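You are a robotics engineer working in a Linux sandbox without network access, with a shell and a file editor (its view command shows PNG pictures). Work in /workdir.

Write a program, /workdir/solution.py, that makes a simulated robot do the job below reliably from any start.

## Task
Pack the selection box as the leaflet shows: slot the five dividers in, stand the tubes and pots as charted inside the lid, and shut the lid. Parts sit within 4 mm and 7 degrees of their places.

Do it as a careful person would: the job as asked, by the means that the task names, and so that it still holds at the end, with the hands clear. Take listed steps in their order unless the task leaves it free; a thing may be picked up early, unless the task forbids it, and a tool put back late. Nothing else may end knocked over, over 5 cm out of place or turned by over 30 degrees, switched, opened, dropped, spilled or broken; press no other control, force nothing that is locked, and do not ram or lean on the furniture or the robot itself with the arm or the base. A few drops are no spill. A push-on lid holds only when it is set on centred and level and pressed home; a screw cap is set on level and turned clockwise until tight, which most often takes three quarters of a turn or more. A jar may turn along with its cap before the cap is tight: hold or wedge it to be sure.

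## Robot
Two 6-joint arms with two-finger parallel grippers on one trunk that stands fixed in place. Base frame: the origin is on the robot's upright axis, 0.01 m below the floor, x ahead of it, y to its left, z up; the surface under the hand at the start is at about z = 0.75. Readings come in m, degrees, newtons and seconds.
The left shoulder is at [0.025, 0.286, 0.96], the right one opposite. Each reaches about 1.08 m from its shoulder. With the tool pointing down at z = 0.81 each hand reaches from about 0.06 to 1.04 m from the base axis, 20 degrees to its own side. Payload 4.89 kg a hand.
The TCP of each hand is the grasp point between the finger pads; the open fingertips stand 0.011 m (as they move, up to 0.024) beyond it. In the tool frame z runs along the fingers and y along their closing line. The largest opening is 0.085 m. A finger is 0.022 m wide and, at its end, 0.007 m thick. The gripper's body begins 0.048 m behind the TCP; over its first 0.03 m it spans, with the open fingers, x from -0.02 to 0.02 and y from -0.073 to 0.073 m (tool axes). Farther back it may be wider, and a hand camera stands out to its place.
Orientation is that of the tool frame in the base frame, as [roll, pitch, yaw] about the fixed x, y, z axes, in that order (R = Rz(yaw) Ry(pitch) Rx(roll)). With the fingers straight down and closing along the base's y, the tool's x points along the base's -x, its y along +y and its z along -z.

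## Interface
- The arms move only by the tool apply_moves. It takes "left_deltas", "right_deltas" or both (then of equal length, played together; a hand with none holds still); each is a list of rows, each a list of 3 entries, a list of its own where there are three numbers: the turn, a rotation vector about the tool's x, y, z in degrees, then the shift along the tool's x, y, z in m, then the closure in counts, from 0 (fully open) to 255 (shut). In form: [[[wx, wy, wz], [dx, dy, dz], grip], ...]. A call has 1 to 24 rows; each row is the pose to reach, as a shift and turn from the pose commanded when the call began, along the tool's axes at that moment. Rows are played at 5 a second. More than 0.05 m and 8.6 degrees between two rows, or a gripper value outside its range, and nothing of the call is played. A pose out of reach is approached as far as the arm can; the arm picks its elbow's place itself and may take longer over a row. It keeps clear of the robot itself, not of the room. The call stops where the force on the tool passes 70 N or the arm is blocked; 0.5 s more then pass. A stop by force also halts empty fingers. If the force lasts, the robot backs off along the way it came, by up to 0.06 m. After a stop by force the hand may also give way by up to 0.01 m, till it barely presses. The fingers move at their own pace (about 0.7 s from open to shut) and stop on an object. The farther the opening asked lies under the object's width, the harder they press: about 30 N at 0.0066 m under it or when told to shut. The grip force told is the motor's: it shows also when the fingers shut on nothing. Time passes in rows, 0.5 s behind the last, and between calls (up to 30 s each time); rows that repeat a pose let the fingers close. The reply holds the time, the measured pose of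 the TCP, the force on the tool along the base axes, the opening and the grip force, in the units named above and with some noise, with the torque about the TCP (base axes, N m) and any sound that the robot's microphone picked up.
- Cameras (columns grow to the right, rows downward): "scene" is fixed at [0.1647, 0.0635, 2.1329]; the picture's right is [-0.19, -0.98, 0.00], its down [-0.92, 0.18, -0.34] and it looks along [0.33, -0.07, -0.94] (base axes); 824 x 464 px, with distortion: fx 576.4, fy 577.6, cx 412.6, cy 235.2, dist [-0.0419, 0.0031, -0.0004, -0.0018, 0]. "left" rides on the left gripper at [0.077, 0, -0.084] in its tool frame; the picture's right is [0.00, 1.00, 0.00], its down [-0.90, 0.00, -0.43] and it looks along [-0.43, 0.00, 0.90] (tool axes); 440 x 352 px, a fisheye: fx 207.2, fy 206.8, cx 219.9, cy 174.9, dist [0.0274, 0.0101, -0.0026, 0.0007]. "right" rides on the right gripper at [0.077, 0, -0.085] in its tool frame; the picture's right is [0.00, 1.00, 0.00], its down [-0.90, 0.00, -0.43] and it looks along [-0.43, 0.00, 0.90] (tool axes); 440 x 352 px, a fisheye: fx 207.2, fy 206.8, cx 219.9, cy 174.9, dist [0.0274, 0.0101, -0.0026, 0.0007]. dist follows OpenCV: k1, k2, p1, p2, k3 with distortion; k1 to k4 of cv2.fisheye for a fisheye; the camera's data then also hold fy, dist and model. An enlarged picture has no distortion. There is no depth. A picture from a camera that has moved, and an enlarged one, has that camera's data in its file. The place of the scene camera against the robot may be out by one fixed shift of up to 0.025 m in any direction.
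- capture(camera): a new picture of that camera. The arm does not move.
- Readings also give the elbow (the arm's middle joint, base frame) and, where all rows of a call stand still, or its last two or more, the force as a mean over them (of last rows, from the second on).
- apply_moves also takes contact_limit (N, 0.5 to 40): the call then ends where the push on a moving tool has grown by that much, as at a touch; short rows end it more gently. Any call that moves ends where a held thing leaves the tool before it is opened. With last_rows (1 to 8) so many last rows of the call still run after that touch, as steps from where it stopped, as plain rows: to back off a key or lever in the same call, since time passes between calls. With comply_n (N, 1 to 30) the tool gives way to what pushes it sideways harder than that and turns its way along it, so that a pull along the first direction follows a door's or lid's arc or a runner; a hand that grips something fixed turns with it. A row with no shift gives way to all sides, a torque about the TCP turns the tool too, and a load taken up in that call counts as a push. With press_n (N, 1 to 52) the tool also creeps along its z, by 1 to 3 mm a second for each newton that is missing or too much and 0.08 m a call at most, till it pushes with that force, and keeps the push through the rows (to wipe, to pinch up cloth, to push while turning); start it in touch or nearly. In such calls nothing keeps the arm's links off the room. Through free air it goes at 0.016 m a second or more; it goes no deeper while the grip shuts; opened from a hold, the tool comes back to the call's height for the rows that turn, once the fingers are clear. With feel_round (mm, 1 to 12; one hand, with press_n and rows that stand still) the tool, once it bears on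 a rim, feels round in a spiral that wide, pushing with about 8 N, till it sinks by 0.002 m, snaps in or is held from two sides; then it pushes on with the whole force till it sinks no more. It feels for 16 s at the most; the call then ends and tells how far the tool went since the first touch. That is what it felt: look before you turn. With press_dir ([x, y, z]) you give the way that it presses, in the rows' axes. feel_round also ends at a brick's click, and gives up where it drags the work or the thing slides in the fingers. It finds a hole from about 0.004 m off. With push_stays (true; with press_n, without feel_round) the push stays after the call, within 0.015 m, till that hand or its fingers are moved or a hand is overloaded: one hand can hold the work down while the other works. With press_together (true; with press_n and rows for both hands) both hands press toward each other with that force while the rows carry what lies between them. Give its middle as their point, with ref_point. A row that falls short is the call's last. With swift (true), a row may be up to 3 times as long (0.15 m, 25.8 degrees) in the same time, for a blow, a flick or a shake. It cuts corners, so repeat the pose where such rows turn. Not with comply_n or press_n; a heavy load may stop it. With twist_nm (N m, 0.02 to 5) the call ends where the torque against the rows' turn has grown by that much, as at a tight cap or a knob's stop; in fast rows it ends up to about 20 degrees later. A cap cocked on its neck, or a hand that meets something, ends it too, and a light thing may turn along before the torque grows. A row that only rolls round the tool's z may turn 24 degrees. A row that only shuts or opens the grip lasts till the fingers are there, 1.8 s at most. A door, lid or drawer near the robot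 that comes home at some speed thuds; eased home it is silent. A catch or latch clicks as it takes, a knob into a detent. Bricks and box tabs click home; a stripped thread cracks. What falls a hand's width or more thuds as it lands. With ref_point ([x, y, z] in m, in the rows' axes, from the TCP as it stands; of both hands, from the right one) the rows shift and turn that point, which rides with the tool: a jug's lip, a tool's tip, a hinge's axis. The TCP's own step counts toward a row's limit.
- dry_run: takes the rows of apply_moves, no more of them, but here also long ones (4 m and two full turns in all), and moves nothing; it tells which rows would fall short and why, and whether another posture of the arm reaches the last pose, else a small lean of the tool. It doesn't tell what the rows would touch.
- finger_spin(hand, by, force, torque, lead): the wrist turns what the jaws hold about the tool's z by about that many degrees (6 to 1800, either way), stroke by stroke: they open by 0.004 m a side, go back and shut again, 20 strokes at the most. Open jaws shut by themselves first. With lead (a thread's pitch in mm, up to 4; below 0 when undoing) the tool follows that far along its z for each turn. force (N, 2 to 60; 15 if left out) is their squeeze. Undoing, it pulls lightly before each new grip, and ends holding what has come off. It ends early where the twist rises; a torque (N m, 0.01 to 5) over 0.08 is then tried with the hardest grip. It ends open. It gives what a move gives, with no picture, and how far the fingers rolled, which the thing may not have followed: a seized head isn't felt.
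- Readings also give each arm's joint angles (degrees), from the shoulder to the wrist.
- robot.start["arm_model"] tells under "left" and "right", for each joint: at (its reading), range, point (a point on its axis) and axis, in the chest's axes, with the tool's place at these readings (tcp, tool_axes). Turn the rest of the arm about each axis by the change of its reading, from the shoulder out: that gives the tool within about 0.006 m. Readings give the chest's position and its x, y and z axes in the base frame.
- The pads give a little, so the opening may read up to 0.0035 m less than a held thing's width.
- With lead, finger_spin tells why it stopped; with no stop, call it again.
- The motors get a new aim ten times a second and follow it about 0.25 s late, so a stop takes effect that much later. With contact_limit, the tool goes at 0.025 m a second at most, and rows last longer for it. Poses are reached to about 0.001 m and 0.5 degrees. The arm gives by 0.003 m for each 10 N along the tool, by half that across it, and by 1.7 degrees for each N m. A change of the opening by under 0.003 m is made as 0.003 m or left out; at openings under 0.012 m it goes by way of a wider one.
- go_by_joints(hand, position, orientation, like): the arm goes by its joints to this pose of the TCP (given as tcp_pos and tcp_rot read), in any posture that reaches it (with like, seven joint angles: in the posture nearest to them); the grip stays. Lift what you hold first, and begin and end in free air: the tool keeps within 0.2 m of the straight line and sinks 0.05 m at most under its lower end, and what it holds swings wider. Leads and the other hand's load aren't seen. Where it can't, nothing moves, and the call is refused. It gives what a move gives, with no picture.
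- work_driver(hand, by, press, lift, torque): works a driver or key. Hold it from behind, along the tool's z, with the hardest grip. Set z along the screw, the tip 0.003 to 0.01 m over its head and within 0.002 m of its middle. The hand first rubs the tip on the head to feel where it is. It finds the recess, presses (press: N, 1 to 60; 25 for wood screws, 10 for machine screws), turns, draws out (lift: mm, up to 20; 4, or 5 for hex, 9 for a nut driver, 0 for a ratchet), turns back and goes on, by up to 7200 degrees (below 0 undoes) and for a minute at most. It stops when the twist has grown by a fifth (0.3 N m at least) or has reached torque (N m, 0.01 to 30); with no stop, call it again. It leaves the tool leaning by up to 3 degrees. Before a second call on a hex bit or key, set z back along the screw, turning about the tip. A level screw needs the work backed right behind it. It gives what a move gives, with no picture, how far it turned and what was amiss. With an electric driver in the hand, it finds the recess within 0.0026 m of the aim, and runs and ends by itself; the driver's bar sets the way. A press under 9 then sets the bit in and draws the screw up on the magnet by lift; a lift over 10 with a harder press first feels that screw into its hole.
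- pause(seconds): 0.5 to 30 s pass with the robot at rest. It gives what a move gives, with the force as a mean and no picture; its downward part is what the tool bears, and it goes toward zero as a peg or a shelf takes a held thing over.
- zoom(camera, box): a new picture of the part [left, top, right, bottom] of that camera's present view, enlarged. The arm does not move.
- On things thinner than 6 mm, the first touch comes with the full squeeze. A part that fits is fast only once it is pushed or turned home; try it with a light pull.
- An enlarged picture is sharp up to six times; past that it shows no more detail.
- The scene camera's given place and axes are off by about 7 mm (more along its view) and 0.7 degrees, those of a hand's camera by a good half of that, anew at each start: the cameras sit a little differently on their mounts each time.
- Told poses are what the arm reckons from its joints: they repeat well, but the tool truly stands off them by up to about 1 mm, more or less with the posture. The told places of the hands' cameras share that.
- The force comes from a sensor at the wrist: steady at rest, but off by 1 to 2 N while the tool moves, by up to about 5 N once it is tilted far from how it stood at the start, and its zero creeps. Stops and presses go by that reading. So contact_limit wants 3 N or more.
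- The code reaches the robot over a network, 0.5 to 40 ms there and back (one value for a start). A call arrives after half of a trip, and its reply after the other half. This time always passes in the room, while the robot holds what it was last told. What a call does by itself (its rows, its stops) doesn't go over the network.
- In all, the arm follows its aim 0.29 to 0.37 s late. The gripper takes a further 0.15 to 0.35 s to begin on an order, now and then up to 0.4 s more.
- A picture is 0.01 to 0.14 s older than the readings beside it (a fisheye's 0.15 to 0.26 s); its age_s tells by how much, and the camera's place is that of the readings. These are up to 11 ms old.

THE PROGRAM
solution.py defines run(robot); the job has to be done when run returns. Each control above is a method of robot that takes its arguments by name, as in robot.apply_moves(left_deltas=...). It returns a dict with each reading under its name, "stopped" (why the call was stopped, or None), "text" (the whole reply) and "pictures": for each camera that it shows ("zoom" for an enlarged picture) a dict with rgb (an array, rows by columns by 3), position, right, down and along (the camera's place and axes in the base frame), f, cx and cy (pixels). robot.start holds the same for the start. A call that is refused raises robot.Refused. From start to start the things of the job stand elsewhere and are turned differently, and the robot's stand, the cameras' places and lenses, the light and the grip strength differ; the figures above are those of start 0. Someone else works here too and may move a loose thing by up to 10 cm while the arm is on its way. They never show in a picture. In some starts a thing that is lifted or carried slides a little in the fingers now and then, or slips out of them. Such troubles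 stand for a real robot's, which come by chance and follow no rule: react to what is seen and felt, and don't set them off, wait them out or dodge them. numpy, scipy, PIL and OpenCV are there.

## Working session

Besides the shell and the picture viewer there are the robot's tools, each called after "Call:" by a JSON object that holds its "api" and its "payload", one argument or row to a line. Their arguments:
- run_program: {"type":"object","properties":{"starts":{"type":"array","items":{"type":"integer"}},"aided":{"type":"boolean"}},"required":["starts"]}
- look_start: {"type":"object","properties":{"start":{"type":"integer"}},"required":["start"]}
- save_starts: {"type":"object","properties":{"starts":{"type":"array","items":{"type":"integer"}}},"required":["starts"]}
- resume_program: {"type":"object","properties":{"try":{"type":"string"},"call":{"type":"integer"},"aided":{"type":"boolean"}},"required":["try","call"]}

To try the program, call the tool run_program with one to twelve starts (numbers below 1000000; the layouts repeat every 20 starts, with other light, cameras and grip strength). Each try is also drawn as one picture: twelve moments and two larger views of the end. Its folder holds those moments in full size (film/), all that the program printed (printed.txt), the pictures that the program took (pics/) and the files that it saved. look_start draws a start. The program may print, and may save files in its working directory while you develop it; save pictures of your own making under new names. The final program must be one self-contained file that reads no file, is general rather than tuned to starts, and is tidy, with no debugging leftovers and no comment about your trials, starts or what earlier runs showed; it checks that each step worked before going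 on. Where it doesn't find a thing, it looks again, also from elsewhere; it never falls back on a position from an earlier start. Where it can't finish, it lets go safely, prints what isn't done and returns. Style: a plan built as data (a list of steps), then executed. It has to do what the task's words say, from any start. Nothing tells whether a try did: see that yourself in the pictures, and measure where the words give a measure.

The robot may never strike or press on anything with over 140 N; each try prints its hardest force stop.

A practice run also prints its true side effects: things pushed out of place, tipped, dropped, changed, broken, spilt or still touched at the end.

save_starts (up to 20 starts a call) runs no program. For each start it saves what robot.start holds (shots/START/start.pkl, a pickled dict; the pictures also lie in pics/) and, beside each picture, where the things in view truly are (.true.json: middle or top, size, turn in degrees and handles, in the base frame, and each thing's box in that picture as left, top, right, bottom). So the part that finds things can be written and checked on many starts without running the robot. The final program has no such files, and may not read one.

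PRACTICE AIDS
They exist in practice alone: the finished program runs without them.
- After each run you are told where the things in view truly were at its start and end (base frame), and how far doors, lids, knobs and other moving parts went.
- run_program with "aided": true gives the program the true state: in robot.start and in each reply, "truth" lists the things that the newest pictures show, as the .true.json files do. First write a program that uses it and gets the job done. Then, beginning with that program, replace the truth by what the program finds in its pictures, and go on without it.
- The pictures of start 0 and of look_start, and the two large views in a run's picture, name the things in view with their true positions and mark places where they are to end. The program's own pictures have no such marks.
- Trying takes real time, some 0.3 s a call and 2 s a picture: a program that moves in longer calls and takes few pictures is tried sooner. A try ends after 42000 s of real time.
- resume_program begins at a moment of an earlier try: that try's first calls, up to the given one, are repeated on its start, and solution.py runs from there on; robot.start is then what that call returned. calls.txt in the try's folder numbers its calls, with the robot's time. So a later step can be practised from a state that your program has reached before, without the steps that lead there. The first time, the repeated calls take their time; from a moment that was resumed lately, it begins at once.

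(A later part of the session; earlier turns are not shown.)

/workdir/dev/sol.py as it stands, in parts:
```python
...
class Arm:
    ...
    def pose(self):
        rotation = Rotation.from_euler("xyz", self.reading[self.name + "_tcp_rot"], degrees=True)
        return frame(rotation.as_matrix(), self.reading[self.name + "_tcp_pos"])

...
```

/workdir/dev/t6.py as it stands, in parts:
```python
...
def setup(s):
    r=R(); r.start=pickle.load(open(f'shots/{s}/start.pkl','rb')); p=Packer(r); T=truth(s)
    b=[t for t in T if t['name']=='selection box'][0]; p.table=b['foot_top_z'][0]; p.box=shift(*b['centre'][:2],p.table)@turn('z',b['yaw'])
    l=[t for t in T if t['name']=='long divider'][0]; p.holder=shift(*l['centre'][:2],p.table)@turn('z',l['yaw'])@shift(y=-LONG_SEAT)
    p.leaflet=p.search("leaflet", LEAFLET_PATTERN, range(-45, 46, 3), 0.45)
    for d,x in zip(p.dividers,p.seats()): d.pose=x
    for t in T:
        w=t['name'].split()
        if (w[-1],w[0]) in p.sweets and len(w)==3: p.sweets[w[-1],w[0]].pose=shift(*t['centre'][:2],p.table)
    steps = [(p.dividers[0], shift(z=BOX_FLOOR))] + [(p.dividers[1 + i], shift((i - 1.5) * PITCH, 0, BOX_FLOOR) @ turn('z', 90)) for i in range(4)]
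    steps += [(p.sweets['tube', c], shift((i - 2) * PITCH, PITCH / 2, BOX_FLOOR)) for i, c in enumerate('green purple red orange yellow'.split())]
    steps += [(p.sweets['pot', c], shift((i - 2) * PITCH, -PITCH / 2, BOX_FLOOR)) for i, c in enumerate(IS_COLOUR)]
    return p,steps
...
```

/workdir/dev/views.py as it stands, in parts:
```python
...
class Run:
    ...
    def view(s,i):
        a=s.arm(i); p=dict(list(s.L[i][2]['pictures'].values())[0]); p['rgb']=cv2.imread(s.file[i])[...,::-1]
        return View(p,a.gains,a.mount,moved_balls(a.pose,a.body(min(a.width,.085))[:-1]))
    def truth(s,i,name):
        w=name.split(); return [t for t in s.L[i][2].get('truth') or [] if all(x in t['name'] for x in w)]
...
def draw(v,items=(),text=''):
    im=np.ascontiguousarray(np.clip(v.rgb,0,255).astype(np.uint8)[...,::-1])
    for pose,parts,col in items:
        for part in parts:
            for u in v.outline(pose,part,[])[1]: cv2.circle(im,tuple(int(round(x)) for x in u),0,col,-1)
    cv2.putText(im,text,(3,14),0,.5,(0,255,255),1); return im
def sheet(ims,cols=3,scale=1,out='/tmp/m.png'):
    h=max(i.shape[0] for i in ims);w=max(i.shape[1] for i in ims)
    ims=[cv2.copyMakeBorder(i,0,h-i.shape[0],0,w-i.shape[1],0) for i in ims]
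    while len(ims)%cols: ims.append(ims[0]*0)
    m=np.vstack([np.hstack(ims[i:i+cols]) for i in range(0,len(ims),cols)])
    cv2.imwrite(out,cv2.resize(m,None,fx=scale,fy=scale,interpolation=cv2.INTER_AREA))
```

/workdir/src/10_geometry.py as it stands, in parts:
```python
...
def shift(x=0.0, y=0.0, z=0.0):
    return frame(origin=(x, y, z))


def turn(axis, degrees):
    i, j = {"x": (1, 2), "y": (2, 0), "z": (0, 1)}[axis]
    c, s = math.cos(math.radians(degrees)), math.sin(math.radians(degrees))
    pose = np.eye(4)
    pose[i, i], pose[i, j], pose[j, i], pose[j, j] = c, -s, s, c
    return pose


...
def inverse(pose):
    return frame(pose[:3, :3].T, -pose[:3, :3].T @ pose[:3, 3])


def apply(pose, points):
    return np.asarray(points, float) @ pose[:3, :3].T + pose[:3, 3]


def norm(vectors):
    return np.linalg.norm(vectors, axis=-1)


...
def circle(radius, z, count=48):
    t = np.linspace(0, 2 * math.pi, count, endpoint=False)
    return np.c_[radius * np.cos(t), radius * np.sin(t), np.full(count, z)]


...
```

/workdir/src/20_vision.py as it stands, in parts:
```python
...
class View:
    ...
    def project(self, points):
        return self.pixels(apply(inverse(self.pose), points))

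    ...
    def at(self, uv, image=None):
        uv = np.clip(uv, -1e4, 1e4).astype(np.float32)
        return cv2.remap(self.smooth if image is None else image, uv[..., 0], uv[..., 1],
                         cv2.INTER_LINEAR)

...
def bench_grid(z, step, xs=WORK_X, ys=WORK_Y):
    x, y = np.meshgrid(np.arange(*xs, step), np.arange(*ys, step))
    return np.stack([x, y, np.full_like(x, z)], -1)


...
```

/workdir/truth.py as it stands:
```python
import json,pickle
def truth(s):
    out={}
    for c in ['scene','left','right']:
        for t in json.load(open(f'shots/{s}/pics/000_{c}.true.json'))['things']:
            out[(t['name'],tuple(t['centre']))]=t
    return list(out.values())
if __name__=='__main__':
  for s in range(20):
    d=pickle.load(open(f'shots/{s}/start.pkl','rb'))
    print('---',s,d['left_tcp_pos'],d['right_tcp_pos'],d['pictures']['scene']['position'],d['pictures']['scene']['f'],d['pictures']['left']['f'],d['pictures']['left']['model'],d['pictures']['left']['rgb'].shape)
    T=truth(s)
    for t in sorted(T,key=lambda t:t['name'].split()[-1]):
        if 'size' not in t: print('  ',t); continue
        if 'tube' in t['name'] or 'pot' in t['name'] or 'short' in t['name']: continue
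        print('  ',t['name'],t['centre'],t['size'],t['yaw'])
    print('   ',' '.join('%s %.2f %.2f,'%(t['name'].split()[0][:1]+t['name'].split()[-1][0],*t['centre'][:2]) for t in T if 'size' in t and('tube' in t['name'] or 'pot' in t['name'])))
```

```bash
cd /workdir; python3 dev/ev.py runs/010*
```

```text
== runs/010_start10
   [135]    ! apply_moves stopped in row 6 (left hand): the held thing left the tool; the commanded pose is now the  {}
   [135] FAIL short divider stopped in row 6 (left hand): the held thing left the tool; the commanded pose is now the measured one
   [135] LOST at [0.5414 0.2334 0.8449] 0
   [140] fell [{'name': 'short divider', 'centre': [0.639, 0.058, 0.767], 'size': [0.09, 0.003, 0.028], 'yaw': 100.0, 'tilt': 0, 'foot_top_z': [0.753, 0.781]}, {'name': 'short divider', 'centre': [0.592, 0.05, 0.7
   [341]    ! apply_moves stopped in row 15 (left hand): the force on the tool changed by as much as was asked; the  {'heard': 'click'}
   [341] lid end stopped in row 15 (left hand): the force on the tool changed by as much as was asked; the commanded pose now lies on the row's line, as far along as the tool got [-0.4114 -1.4295  2.6996] [-0.5 -0
   [345] cpu 23.53
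== runs/010_start2
  shifted yellow straw tube 229 -> 230 [83.  4.  0.] 5.0 0
  shifted yellow straw tube 230 -> 231 [14.  1.  0.] 1.0 0
   [232] MOVED yellow tube
   [271] FAIL orange pot no grip
   [282] in_hand yellow pot [ 0.2687 -0.1465  1.1168] [-0.073   0.2284  0.    ] 0.4762 40 TRUE [ 0.2 -0.8  0.5] tilt 4
   [289] PLACED yellow pot [ 2.8 -0.3 -0.2] tilt 0
   [313]    ! apply_moves stopped in row 6 (right hand): the held thing left the tool; the commanded pose is now the {}
   [313] FAIL purple pot stopped in row 6 (right hand): the held thing left the tool; the commanded pose is now the measured one
   [313] LOST at [ 0.9441 -0.2289  0.8475] 0.0221
   [318] fell [{'name': 'purple sherbet pot', 'centre': [0.964, -0.194, 0.76], 'size': [0.033, 0.033, 0.043], 'yaw': -29.0, 'tilt': 86, 'foot_top_z': [0.739, 0.78]}]
   [329]    ! apply_moves stopped in row 15 (right hand): the force on the tool changed by as much as was asked; the {'heard': 'click'}
   [329] lid end stopped in row 15 (right hand): the force on the tool changed by as much as was asked; the commanded pose now lies on the row's line, as far along as the tool got [0.5496 0.75   1.8353] [0.4 0.1 1
   [333] cpu 22.39
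== runs/010_start32
   [74] in_hand long divider [-0.4056 -0.06   -1.8711] [-0.2928  0.9236  0.2264] 0.6526 62 TRUE [-0.  -0.2 -4. ] tilt 4
   [77] seat [ 0.4243 -0.6432 23.6337] [ 0.3  0.1 -0.2] 0.0023
   [95] seat [-0.2265  0.274  17.6463] [ 0.3  0.  -0.6] 0.0023
   [331]    ! apply_moves stopped in row 6 (right hand): the held thing left the tool; the commanded pose is now the {}
   [331] FAIL purple pot stopped in row 6 (right hand): the held thing left the tool; the commanded pose is now the measured one
   [331] LOST at [ 0.8121 -0.1367  0.8411] 0.0247
   [336] fell [{'name': 'purple sherbet pot', 'centre': [0.771, -0.119, 0.753], 'size': [0.033, 0.033, 0.043], 'yaw': 7.0, 'tilt': 86, 'foot_top_z': [0.732, 0.773]}]
   [349]    ! apply_moves stopped in row 15 (left hand): the force on the tool changed by as much as was asked; the  {'heard': 'click'}
   [349] lid end stopped in row 15 (left hand): the force on the tool changed by as much as was asked; the commanded pose now lies on the row's line, as far along as the tool got [0.3553 0.9033 2.1601] [-0.3  0.9 
   [353] cpu 21.34
== runs/010_start4
  shifted yellow straw tube 20 -> 21 [ -3. -84.   0.] -2.0 0
   [80] seat [ 0.5433 -0.2965  5.6281] [ 0.1 -0.4  0.2] 0.0023
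   [96] in_hand short divider [-0.5051  0.3236 -3.5613] [-0.0504  2.2381  0.2069] 0.973 108 TRUE [-0.1 -0.1 -1.8] tilt 3
   [99] seat [ 0.2374 -0.4071 17.916 ] [ 0.2 -0.1 -0.2] 0.0023
   [109]    ! apply_moves stopped in row 6 (left hand): the held thing left the tool; the commanded pose is now the  {}
   [109] FAIL short divider stopped in row 6 (left hand): the held thing left the tool; the commanded pose is now the measured one
   [109] LOST at [0.6038 0.2475 0.8448] 0
   [114] fell [{'name': 'short divider', 'centre': [0.43, 0.034, 0.768], 'size': [0.09, 0.003, 0.028], 'yaw': 89.0, 'tilt': 0, 'foot_top_z': [0.754, 0.782]}, {'name': 'short divider', 'centre': [0.624, 0.258, 0.77
   [345]    ! apply_moves stopped in row 15 (left hand): the force on the tool changed by as much as was asked; the  {'heard': 'click'}
   [345] lid end stopped in row 15 (left hand): the force on the tool changed by as much as was asked; the commanded pose now lies on the row's line, as far along as the tool got [ 0.7554 -0.1432  2.2289] [0.1 0.4
   [349] cpu 21.36
== runs/010_start5
   [321] FAIL green pot no clear way for the right hand
   [321] LOST at [0.7456 0.0011 0.8364] 0.0323
   [326] fell [{'name': 'green sherbet pot', 'centre': [0.713, 0.027, 0.746], 'size': [0.033, 0.033, 0.043], 'yaw': 43.0, 'tilt': 86, 'foot_top_z': [0.723, 0.769]}]
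   [356]    ! apply_moves stopped in row 15 (left hand): the force on the tool changed by as much as was asked; the  {'heard': 'click'}
   [356] lid end stopped in row 15 (left hand): the force on the tool changed by as much as was asked; the commanded pose now lies on the row's line, as far along as the tool got [0.649  0.2661 1.9605] [-0.8  0.  
   [360] cpu 24.54
== runs/010_start6
   [124] in_hand short divider [ 1.4253  0.1559 -5.6588] [-0.0277 -1.4961 -0.0325] 0.9082 89 TRUE [ 0.9  0.  -2.3] tilt 4
   [127] seat [ 0.0981 -0.1542  4.2504] [1.3 0.  0.6] 0.0024
   [339]    ! apply_moves stopped in row 15 (right hand): the force on the tool changed by as much as was asked; the {'heard': 'click'}
   [339] lid end stopped in row 15 (right hand): the force on the tool changed by as much as was asked; the commanded pose now lies on the row's line, as far along as the tool got [-0.721   0.5697  1.8715] [-0.1 -
   [343] cpu 20.78
== runs/010_start7
   [274] FAIL orange pot no grip
   [340]    ! apply_moves stopped in row 15 (left hand): the force on the tool changed by as much as was asked; the  {'heard': 'click'}
   [340] lid end stopped in row 15 (left hand): the force on the tool changed by as much as was asked; the commanded pose now lies on the row's line, as far along as the tool got [0.362  0.1242 1.0182] [-0.4  0.4 
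   [344] cpu 19.57
== runs/010_start8
   [343]    ! apply_moves stopped in row 15 (left hand): the force on the tool changed by as much as was asked; the  {'heard': 'click'}
   [343] lid end stopped in row 15 (left hand): the force on the tool changed by as much as was asked; the commanded pose now lies on the row's line, as far along as the tool got [-0.8446 -0.2574  2.0655] [ 0.1 -0
   [347] cpu 17.6
== runs/010_start9
   [59] in_hand long divider [ 0.7751  0.0357 -1.1377] [-0.0124 -0.2285 -0.1637] 0.5043 58 TRUE [-0.1  0.3 -3.2] tilt 2
   [116] seat [ 0.3495 -0.1865 15.9228] [-0.3  0.7 -0.8] 0.0024
   [165]    ! apply_moves stopped in row 6 (right hand): the held thing left the tool; the commanded pose is now the {}
   [165] FAIL purple tube stopped in row 6 (right hand): the held thing left the tool; the commanded pose is now the measured one
   [165] LOST at [ 0.5477 -0.3169  0.8373] 0.0207
   [170] fell [{'name': 'purple straw tube', 'centre': [0.52, -0.336, 0.746], 'size': [0.029, 0.029, 0.044], 'yaw': -54.0, 'tilt': 89, 'foot_top_z': [0.725, 0.766]}]
   [191] PLACED red tube [ 0.5  0.  -2.8] tilt 0
   [209] PLACED orange tube [-0.2 -0.  -3.5] tilt 0
   [227] PLACED yellow tube [ 0.2  0.8 -2.8] tilt 0
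   [256] in_hand orange pot [-1.207   1.1075 -1.5827] [ 0.2312 -0.2285  0.    ] 0.7342 58 TRUE [ 0.4  0.7 -5.1] tilt 3
   [259] seat [0.0288 0.361  3.2284] [-0.2  0.5  1.5] 0.032
   [263] PLACED orange pot [-4.7  4.  -2.1] tilt 0
   [281] PLACED yellow pot [-0.8 -1.3 -2.3] tilt 0
   [290] BOX MOVED
   [306] FAIL green pot the box is not to be seen
   [306] LOST at [ 0.6992 -0.3008  1.091 ] 0.032
   [307]    ! apply_moves  {'heard': 'thud'}
   [311] fell [{'name': 'green sherbet pot', 'centre': [0.691, -0.304, 0.753], 'size': [0.033, 0.033, 0.043], 'yaw': 23.0, 'tilt': 0, 'foot_top_z': [0.731, 0.774]}]
   [332] PLACED purple pot [-0.5 -0.8 -2.3] tilt 0
   [340]    ! apply_moves  {'heard': 'click'}
   [340] lid end None [ 0.8274 -0.3189 -0.4171] [-0.3 -0.8  4.6]
   [344] cpu 21.83
```

```bash
cd /workdir
grep -E 'fit_box|seat|in_hand' runs/010_start9/log.txt | sed -n '5,50p' | awk '/fit_box/ || NR<16' | cut -c1-130; echo; grep -E 'fit_box|seat|in_hand|PLACED' runs/010_start32/log.txt | sed -n '5,13p' | cut -c1-130; python3 -c "
import pickle
for d,ii in (('32',(76,77,94,95)),('4',(79,80,98,99)),('9',(115,116,133,134))):
  L=pickle.load(open('runs/010_start%s/rec.pkl'%d,'rb'))
  for i in ii:
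    r=L[i][2];print(d,i,r['time'],r['left_tcp_pos'],r['left_tcp_rot'],r['left_ft_force'],r['left_torque'],(r['stopped'] or '')[:18])
"
cat > dev/t7.py <<'EOF'
from views import *
ims=[]
for d,i in (('32',74),('32',92),('9',113),('9',254),('9',290),('9',256)):
    r=Run('runs/010_start'+d); ims.append(draw(r.view(i),text=d+' %d'%i))
sheet(ims)
EOF
python3 dev/t7.py
```

```text
[57] fit_box [0.9818 0.1385 0.2166] 0.02047 0.9474 90
[59] in_hand long divider [ 0.7751  0.0357 -1.1377] [-0.0124 -0.2285 -0.1637] 0.5043 58 TRUE [-0.1  0.3 -3.2] tilt 2
[62] seat [-0.2032 -0.018   0.3292] [-0.9  0.3  1.5] 0.0024
[75] fit_box [-0.516   0.2602 -0.0989] -0.07316 0.9914 115
[77] in_hand short divider [ 2.3207  0.3454 -3.5723] [ 0.0165  0.0478 -0.1548] 0.8716 95 TRUE [ 2.  -0.3 -0.4] tilt 0
[80] seat [-0.3185  0.1908 -0.2719] [-1.9  0.8  3.4] 0.0024
[93] fit_box [ 0.006   0.396  -0.2851] -0.1652 1 142
[95] in_hand short divider [ 2.6237  0.1987 -2.5854] [ 0.057  -0.7185 -0.1173] 0.8716 95 TRUE [ 1.1  0.3 -0.5] tilt 0
[98] seat [-0.2547 -0.5036 -0.4868] [-0.8  1.   2.2] 0.0024
[111] fit_box [-0.3325  0.7907  0.2904] -0.04282 0.993 141
[113] in_hand short divider [ 2.4347  0.4566 -3.323 ] [-0.0397 -0.3413 -0.1624] 0.9083 99 TRUE [ 1.5  0.3 -1.3] tilt 0
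[116] seat [ 0.3495 -0.1865 15.9228] [-0.3  0.7 -0.8] 0.0024
[129] fit_box [-0.2813  0.8748  0.1903] 0.03681 1 116
[131] in_hand short divider [ 2.6212  0.3805 -3.381 ] [-0.0469  0.2266 -0.1349] 0.8333 90 TRUE [ 2.3  0.4 -0.4] tilt 0
[134] seat [-0.3591 -0.2511 -0.6675] [-0.3  0.1  1.2] 0.0024
[150] fit_box [-0.6479  0.1111  0.7466] 0.4227 0.8333 95
[182] fit_box [0.4088 0.5501 0.7646] -0.1303 0.8475 100
[200] fit_box [-0.0662  0.0433  0.6908] -0.01532 0.9528 101
[218] fit_box [-1.0979  0.1178 -0.6991] 0.006914 0.9043 85
[236] fit_box [ 0.8302 -0.991  -0.242 ] 0.1196 0.7568 56
[254] fit_box [-0.5226  3.9549 -0.0013] -0.05034 0.5904 49
[272] fit_box [1.2115 0.0308 0.2204] -0.1094 0.53 53
[290] fit_box [-1.4131 -0.2258 -0.0031] 0.1868 0.4831 43
[323] fit_box [-3.8907 -0.5849 -0.0248] 0.08913 0.5797 40

[72] fit_box [ 0.0273  0.3824 -0.0518] 0.02756 1 60
[74] in_hand long divider [-0.4056 -0.06   -1.8711] [-0.2928  0.9236  0.2264] 0.6526 62 TRUE [-0.  -0.2 -4. ] tilt 4
[77] seat [ 0.4243 -0.6432 23.6337] [ 0.3  0.1 -0.2] 0.0023
[81] PLACED long divider [-0.2  0.3  0.6] tilt 0
[90] fit_box [ 0.4065  0.4272 -0.1127] 0.2622 1 115
[92] in_hand short divider [ 2.9506 -0.6063 -3.4965] [-0.5887 -0.7518  0.0794] 0.9293 92 TRUE [ 1.9 -0.2  0.2] tilt 0
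[95] seat [-0.2265  0.274  17.6463] [ 0.3  0.  -0.6] 0.0023
[99] PLACED short divider [ 1.1 -0.2  0.7] tilt 1
[108] fit_box [-0.009   0.5674 -0.0238] -0.2024 1 142
32 76 135.8 [0.6957, 0.2075, 0.8142] [179.8, -0.3, 97.8] [0.6, 0.1, 0.2] [-0.02, 0.07, 0.05] 
32 77 137.7 [0.6964, 0.2068, 0.8019] [179.8, -0.3, 97.6] [0.3, 0.1, -0.2] [-0.03, 0.04, 0.01] stopped in row 7 (
32 94 158.9 [0.7144, 0.2348, 0.8145] [-180.0, -0.4, -172.6] [0.8, 0.4, -0.1] [-0.06, 0.1, 0.04] 
32 95 161.1 [0.7135, 0.2351, 0.7958] [-179.9, -0.1, -172.2] [0.3, 0.0, -0.6] [-0.03, 0.04, 0.01] stopped in row 8 (
4 79 140.3 [0.4535, 0.0344, 0.8262] [179.9, -0.2, 179.0] [-0.4, 0.1, 0.1] [-0.02, -0.06, 0.0] 
4 80 143.4 [0.4544, 0.0336, 0.7963] [179.9, 0.1, 178.5] [0.1, -0.4, 0.2] [0.04, -0.01, 0.02] stopped in row 13 
4 98 171.3 [0.4295, 0.0104, 0.8273] [179.9, -6.9, 88.8] [-0.2, -0.2, -0.1] [0.04, -0.04, -0.03] 
4 99 173.5 [0.4293, 0.0099, 0.8091] [179.9, -6.9, 88.8] [0.2, -0.1, -0.2] [0.02, 0.01, 0.0] stopped in row 8 (
9 115 177.4 [0.7763, -0.0675, 0.8087] [179.8, 0.1, -177.7] [-0.4, 0.9, -0.3] [-0.13, -0.03, -0.02] 
9 116 179.8 [0.7763, -0.0679, 0.7889] [-179.9, -0.2, -178.2] [-0.3, 0.7, -0.8] [-0.07, -0.04, 0.02] stopped in row 10 
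9 133 199.9 [0.7798, -0.1141, 0.8092] [-180.0, 0.2, -177.7] [-0.2, 0.6, 0.1] [-0.08, -0.02, -0.01] 
9 134 203.2 [0.7783, -0.1144, 0.7725] [180.0, 0.0, -177.7] [-0.3, 0.1, 1.2] [0.01, -0.05, 0.01] 
```

View /tmp/m.png

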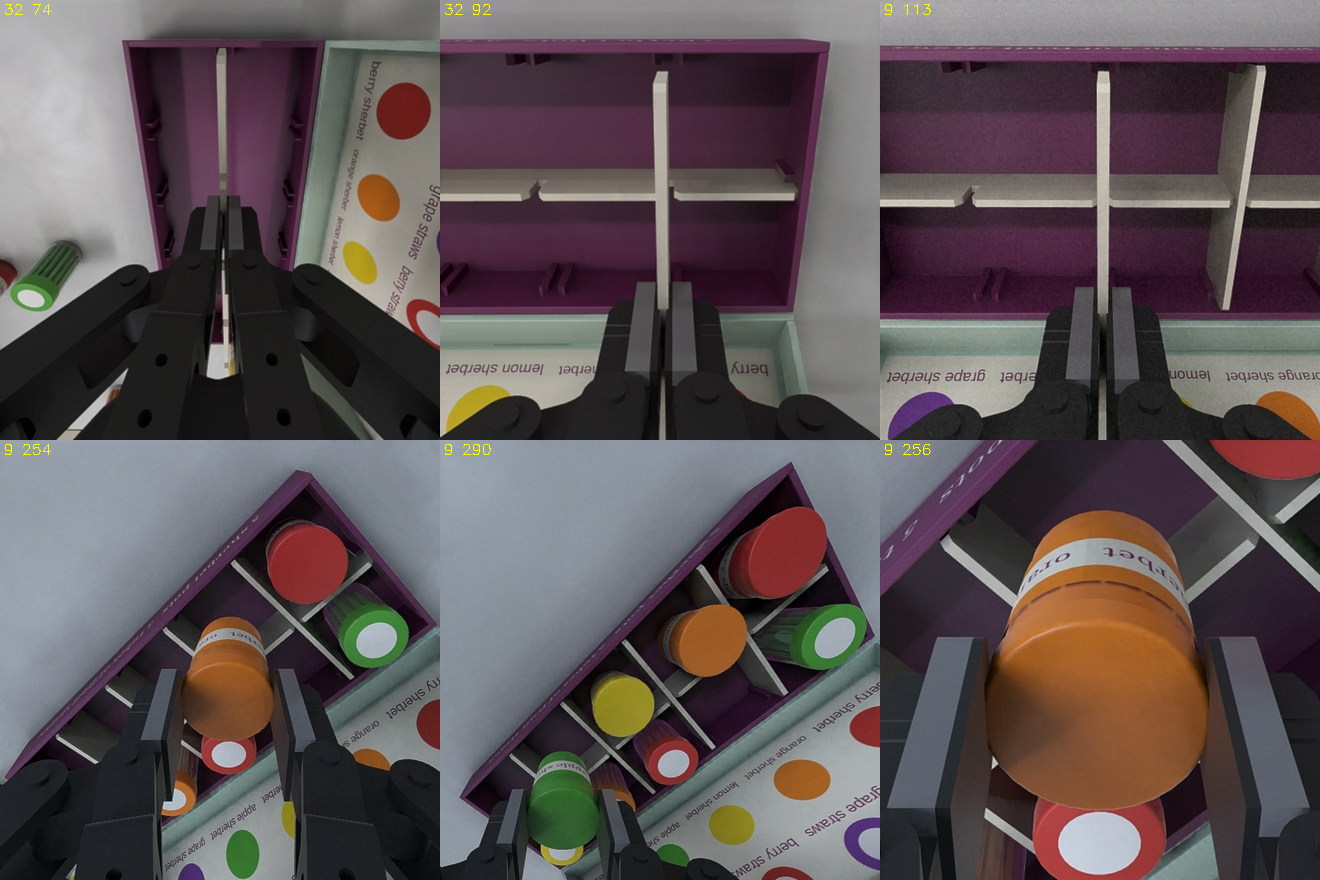

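```bash
cd /workdir; cat > dev/t7.py <<'EOF'
from views import *
ims=[]
for d,i,n in (('2',318,'purple pot'),('9',170,'purple tube'),('5',326,'green pot')):
    r=Run('runs/010_start'+d)
    for j in (i,r.idx[r.idx.index(i)+1]):
        v=r.view(j); c=v.project(np.array([r.truth(i,n)[0]['centre']]))[0].astype(int)-55
        ims.append(cv2.resize(draw(v)[max(c[1],0):c[1]+110,max(c[0],0):c[0]+110],(220,220),interpolation=cv2.INTER_CUBIC))
top=np.hstack(ims)
r=Run('runs/010_start10'); H=shift(.512,.288,.749)@turn('z',-56); o=[]
for j in (140,r.idx[r.idx.index(140)+1]):
    v=r.view(j); g=bench_grid(.0155,.0003,(-.099,.099),(-.099,.099))[::-1]
    im=np.ascontiguousarray(np.clip(v.at(v.project(apply(H,g)),v.rgb)*1.4,0,255).astype(np.uint8)[:660,:660,::-1])
    for x in range(-90,91,10):
        for y in range(-90,91,10): cv2.circle(im,(330+int(x/.3),330-int(y/.3)),1,(255,255,0),-1)
    o.append(im)
cv2.imwrite('/tmp/m.png',np.vstack([top,np.hstack(o)]))
sys.path.insert(0,'.')
from t6 import setup
from truth import truth
for s in range(20):
    p,_=setup(s); S=np.array([x.pose[:3,3] for x in p.sweets.values() if x.pose is not None]); Ls=apply(inverse(p.leaflet),S)
    O=[(t['name'],np.round(apply(inverse(p.leaflet),t['centre'])[:2],2).tolist(),round(float(norm(S-t['centre']).min()),2)) for t in truth(s) if not any(k in t['name'] for k in('tube','pot','divider','selection'))]
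    print(s,'sweets x',Ls[:,0].min().round(2),Ls[:,0].max().round(2),'y',Ls[:,1].min().round(2),Ls[:,1].max().round(2),'box',apply(inverse(p.leaflet),p.box[:3,3])[:2].round(2),O)
EOF
python3 dev/t7.py
```

```text
0 sweets x -0.32 0.13 y -0.49 -0.07 box [-0.16 -0.15] []
1 sweets x -0.39 -0.01 y -0.39 0.08 box [-0.23 -0.09] []
2 sweets x -0.37 0.06 y -0.35 -0.2 box [-0.2  -0.03] []
3 sweets x -0.38 -0.07 y -0.34 0.14 box [-0.33 -0.06] []
4 sweets x -0.37 0.04 y -0.48 -0.16 box [-0.36 -0.1 ] []
5 sweets x -0.33 0.03 y -0.36 -0.11 box [-0.31 -0.06] []
6 sweets x -0.44 -0.06 y -0.39 -0.01 box [-0.28 -0.05] []
7 sweets x -0.39 -0.03 y -0.37 -0.02 box [-0.27 -0.04] []
8 sweets x -0.41 -0.02 y -0.34 -0.09 box [-0.3  -0.01] []
9 sweets x -0.37 0.05 y -0.49 -0.18 box [-0.16 -0.19] []
10 sweets x -0.32 0.01 y -0.36 -0.1 box [-0.27 -0.09] []
11 sweets x -0.45 -0.03 y -0.31 0.05 box [-0.26 -0.02] [('powder hopper', [-0.21, -0.47], 0.26)]
12 sweets x -0.49 -0.07 y -0.31 0.06 box [-0.2 -0. ] []
13 sweets x -0.42 -0.05 y -0.31 0.07 box [-0.12 -0.04] []
14 sweets x -0.42 0.03 y -0.38 0.01 box [-0.33 -0.04] []
15 sweets x -0.38 0.0 y -0.34 0.0 box [-0.17 -0.07] []
16 sweets x -0.45 -0.05 y -0.36 0.04 box [-0.17  0.  ] []
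17 sweets x -0.35 -0.06 y -0.28 0.07 box [-0.23  0.06] [('powder hopper', [-0.19, -0.42], 0.15)]
18 sweets x -0.41 0.09 y -0.43 -0.06 box [-0.22 -0.1 ] []
19 sweets x -0.46 -0.08 y -0.35 -0.02 box [-0.26 -0.07] []
```

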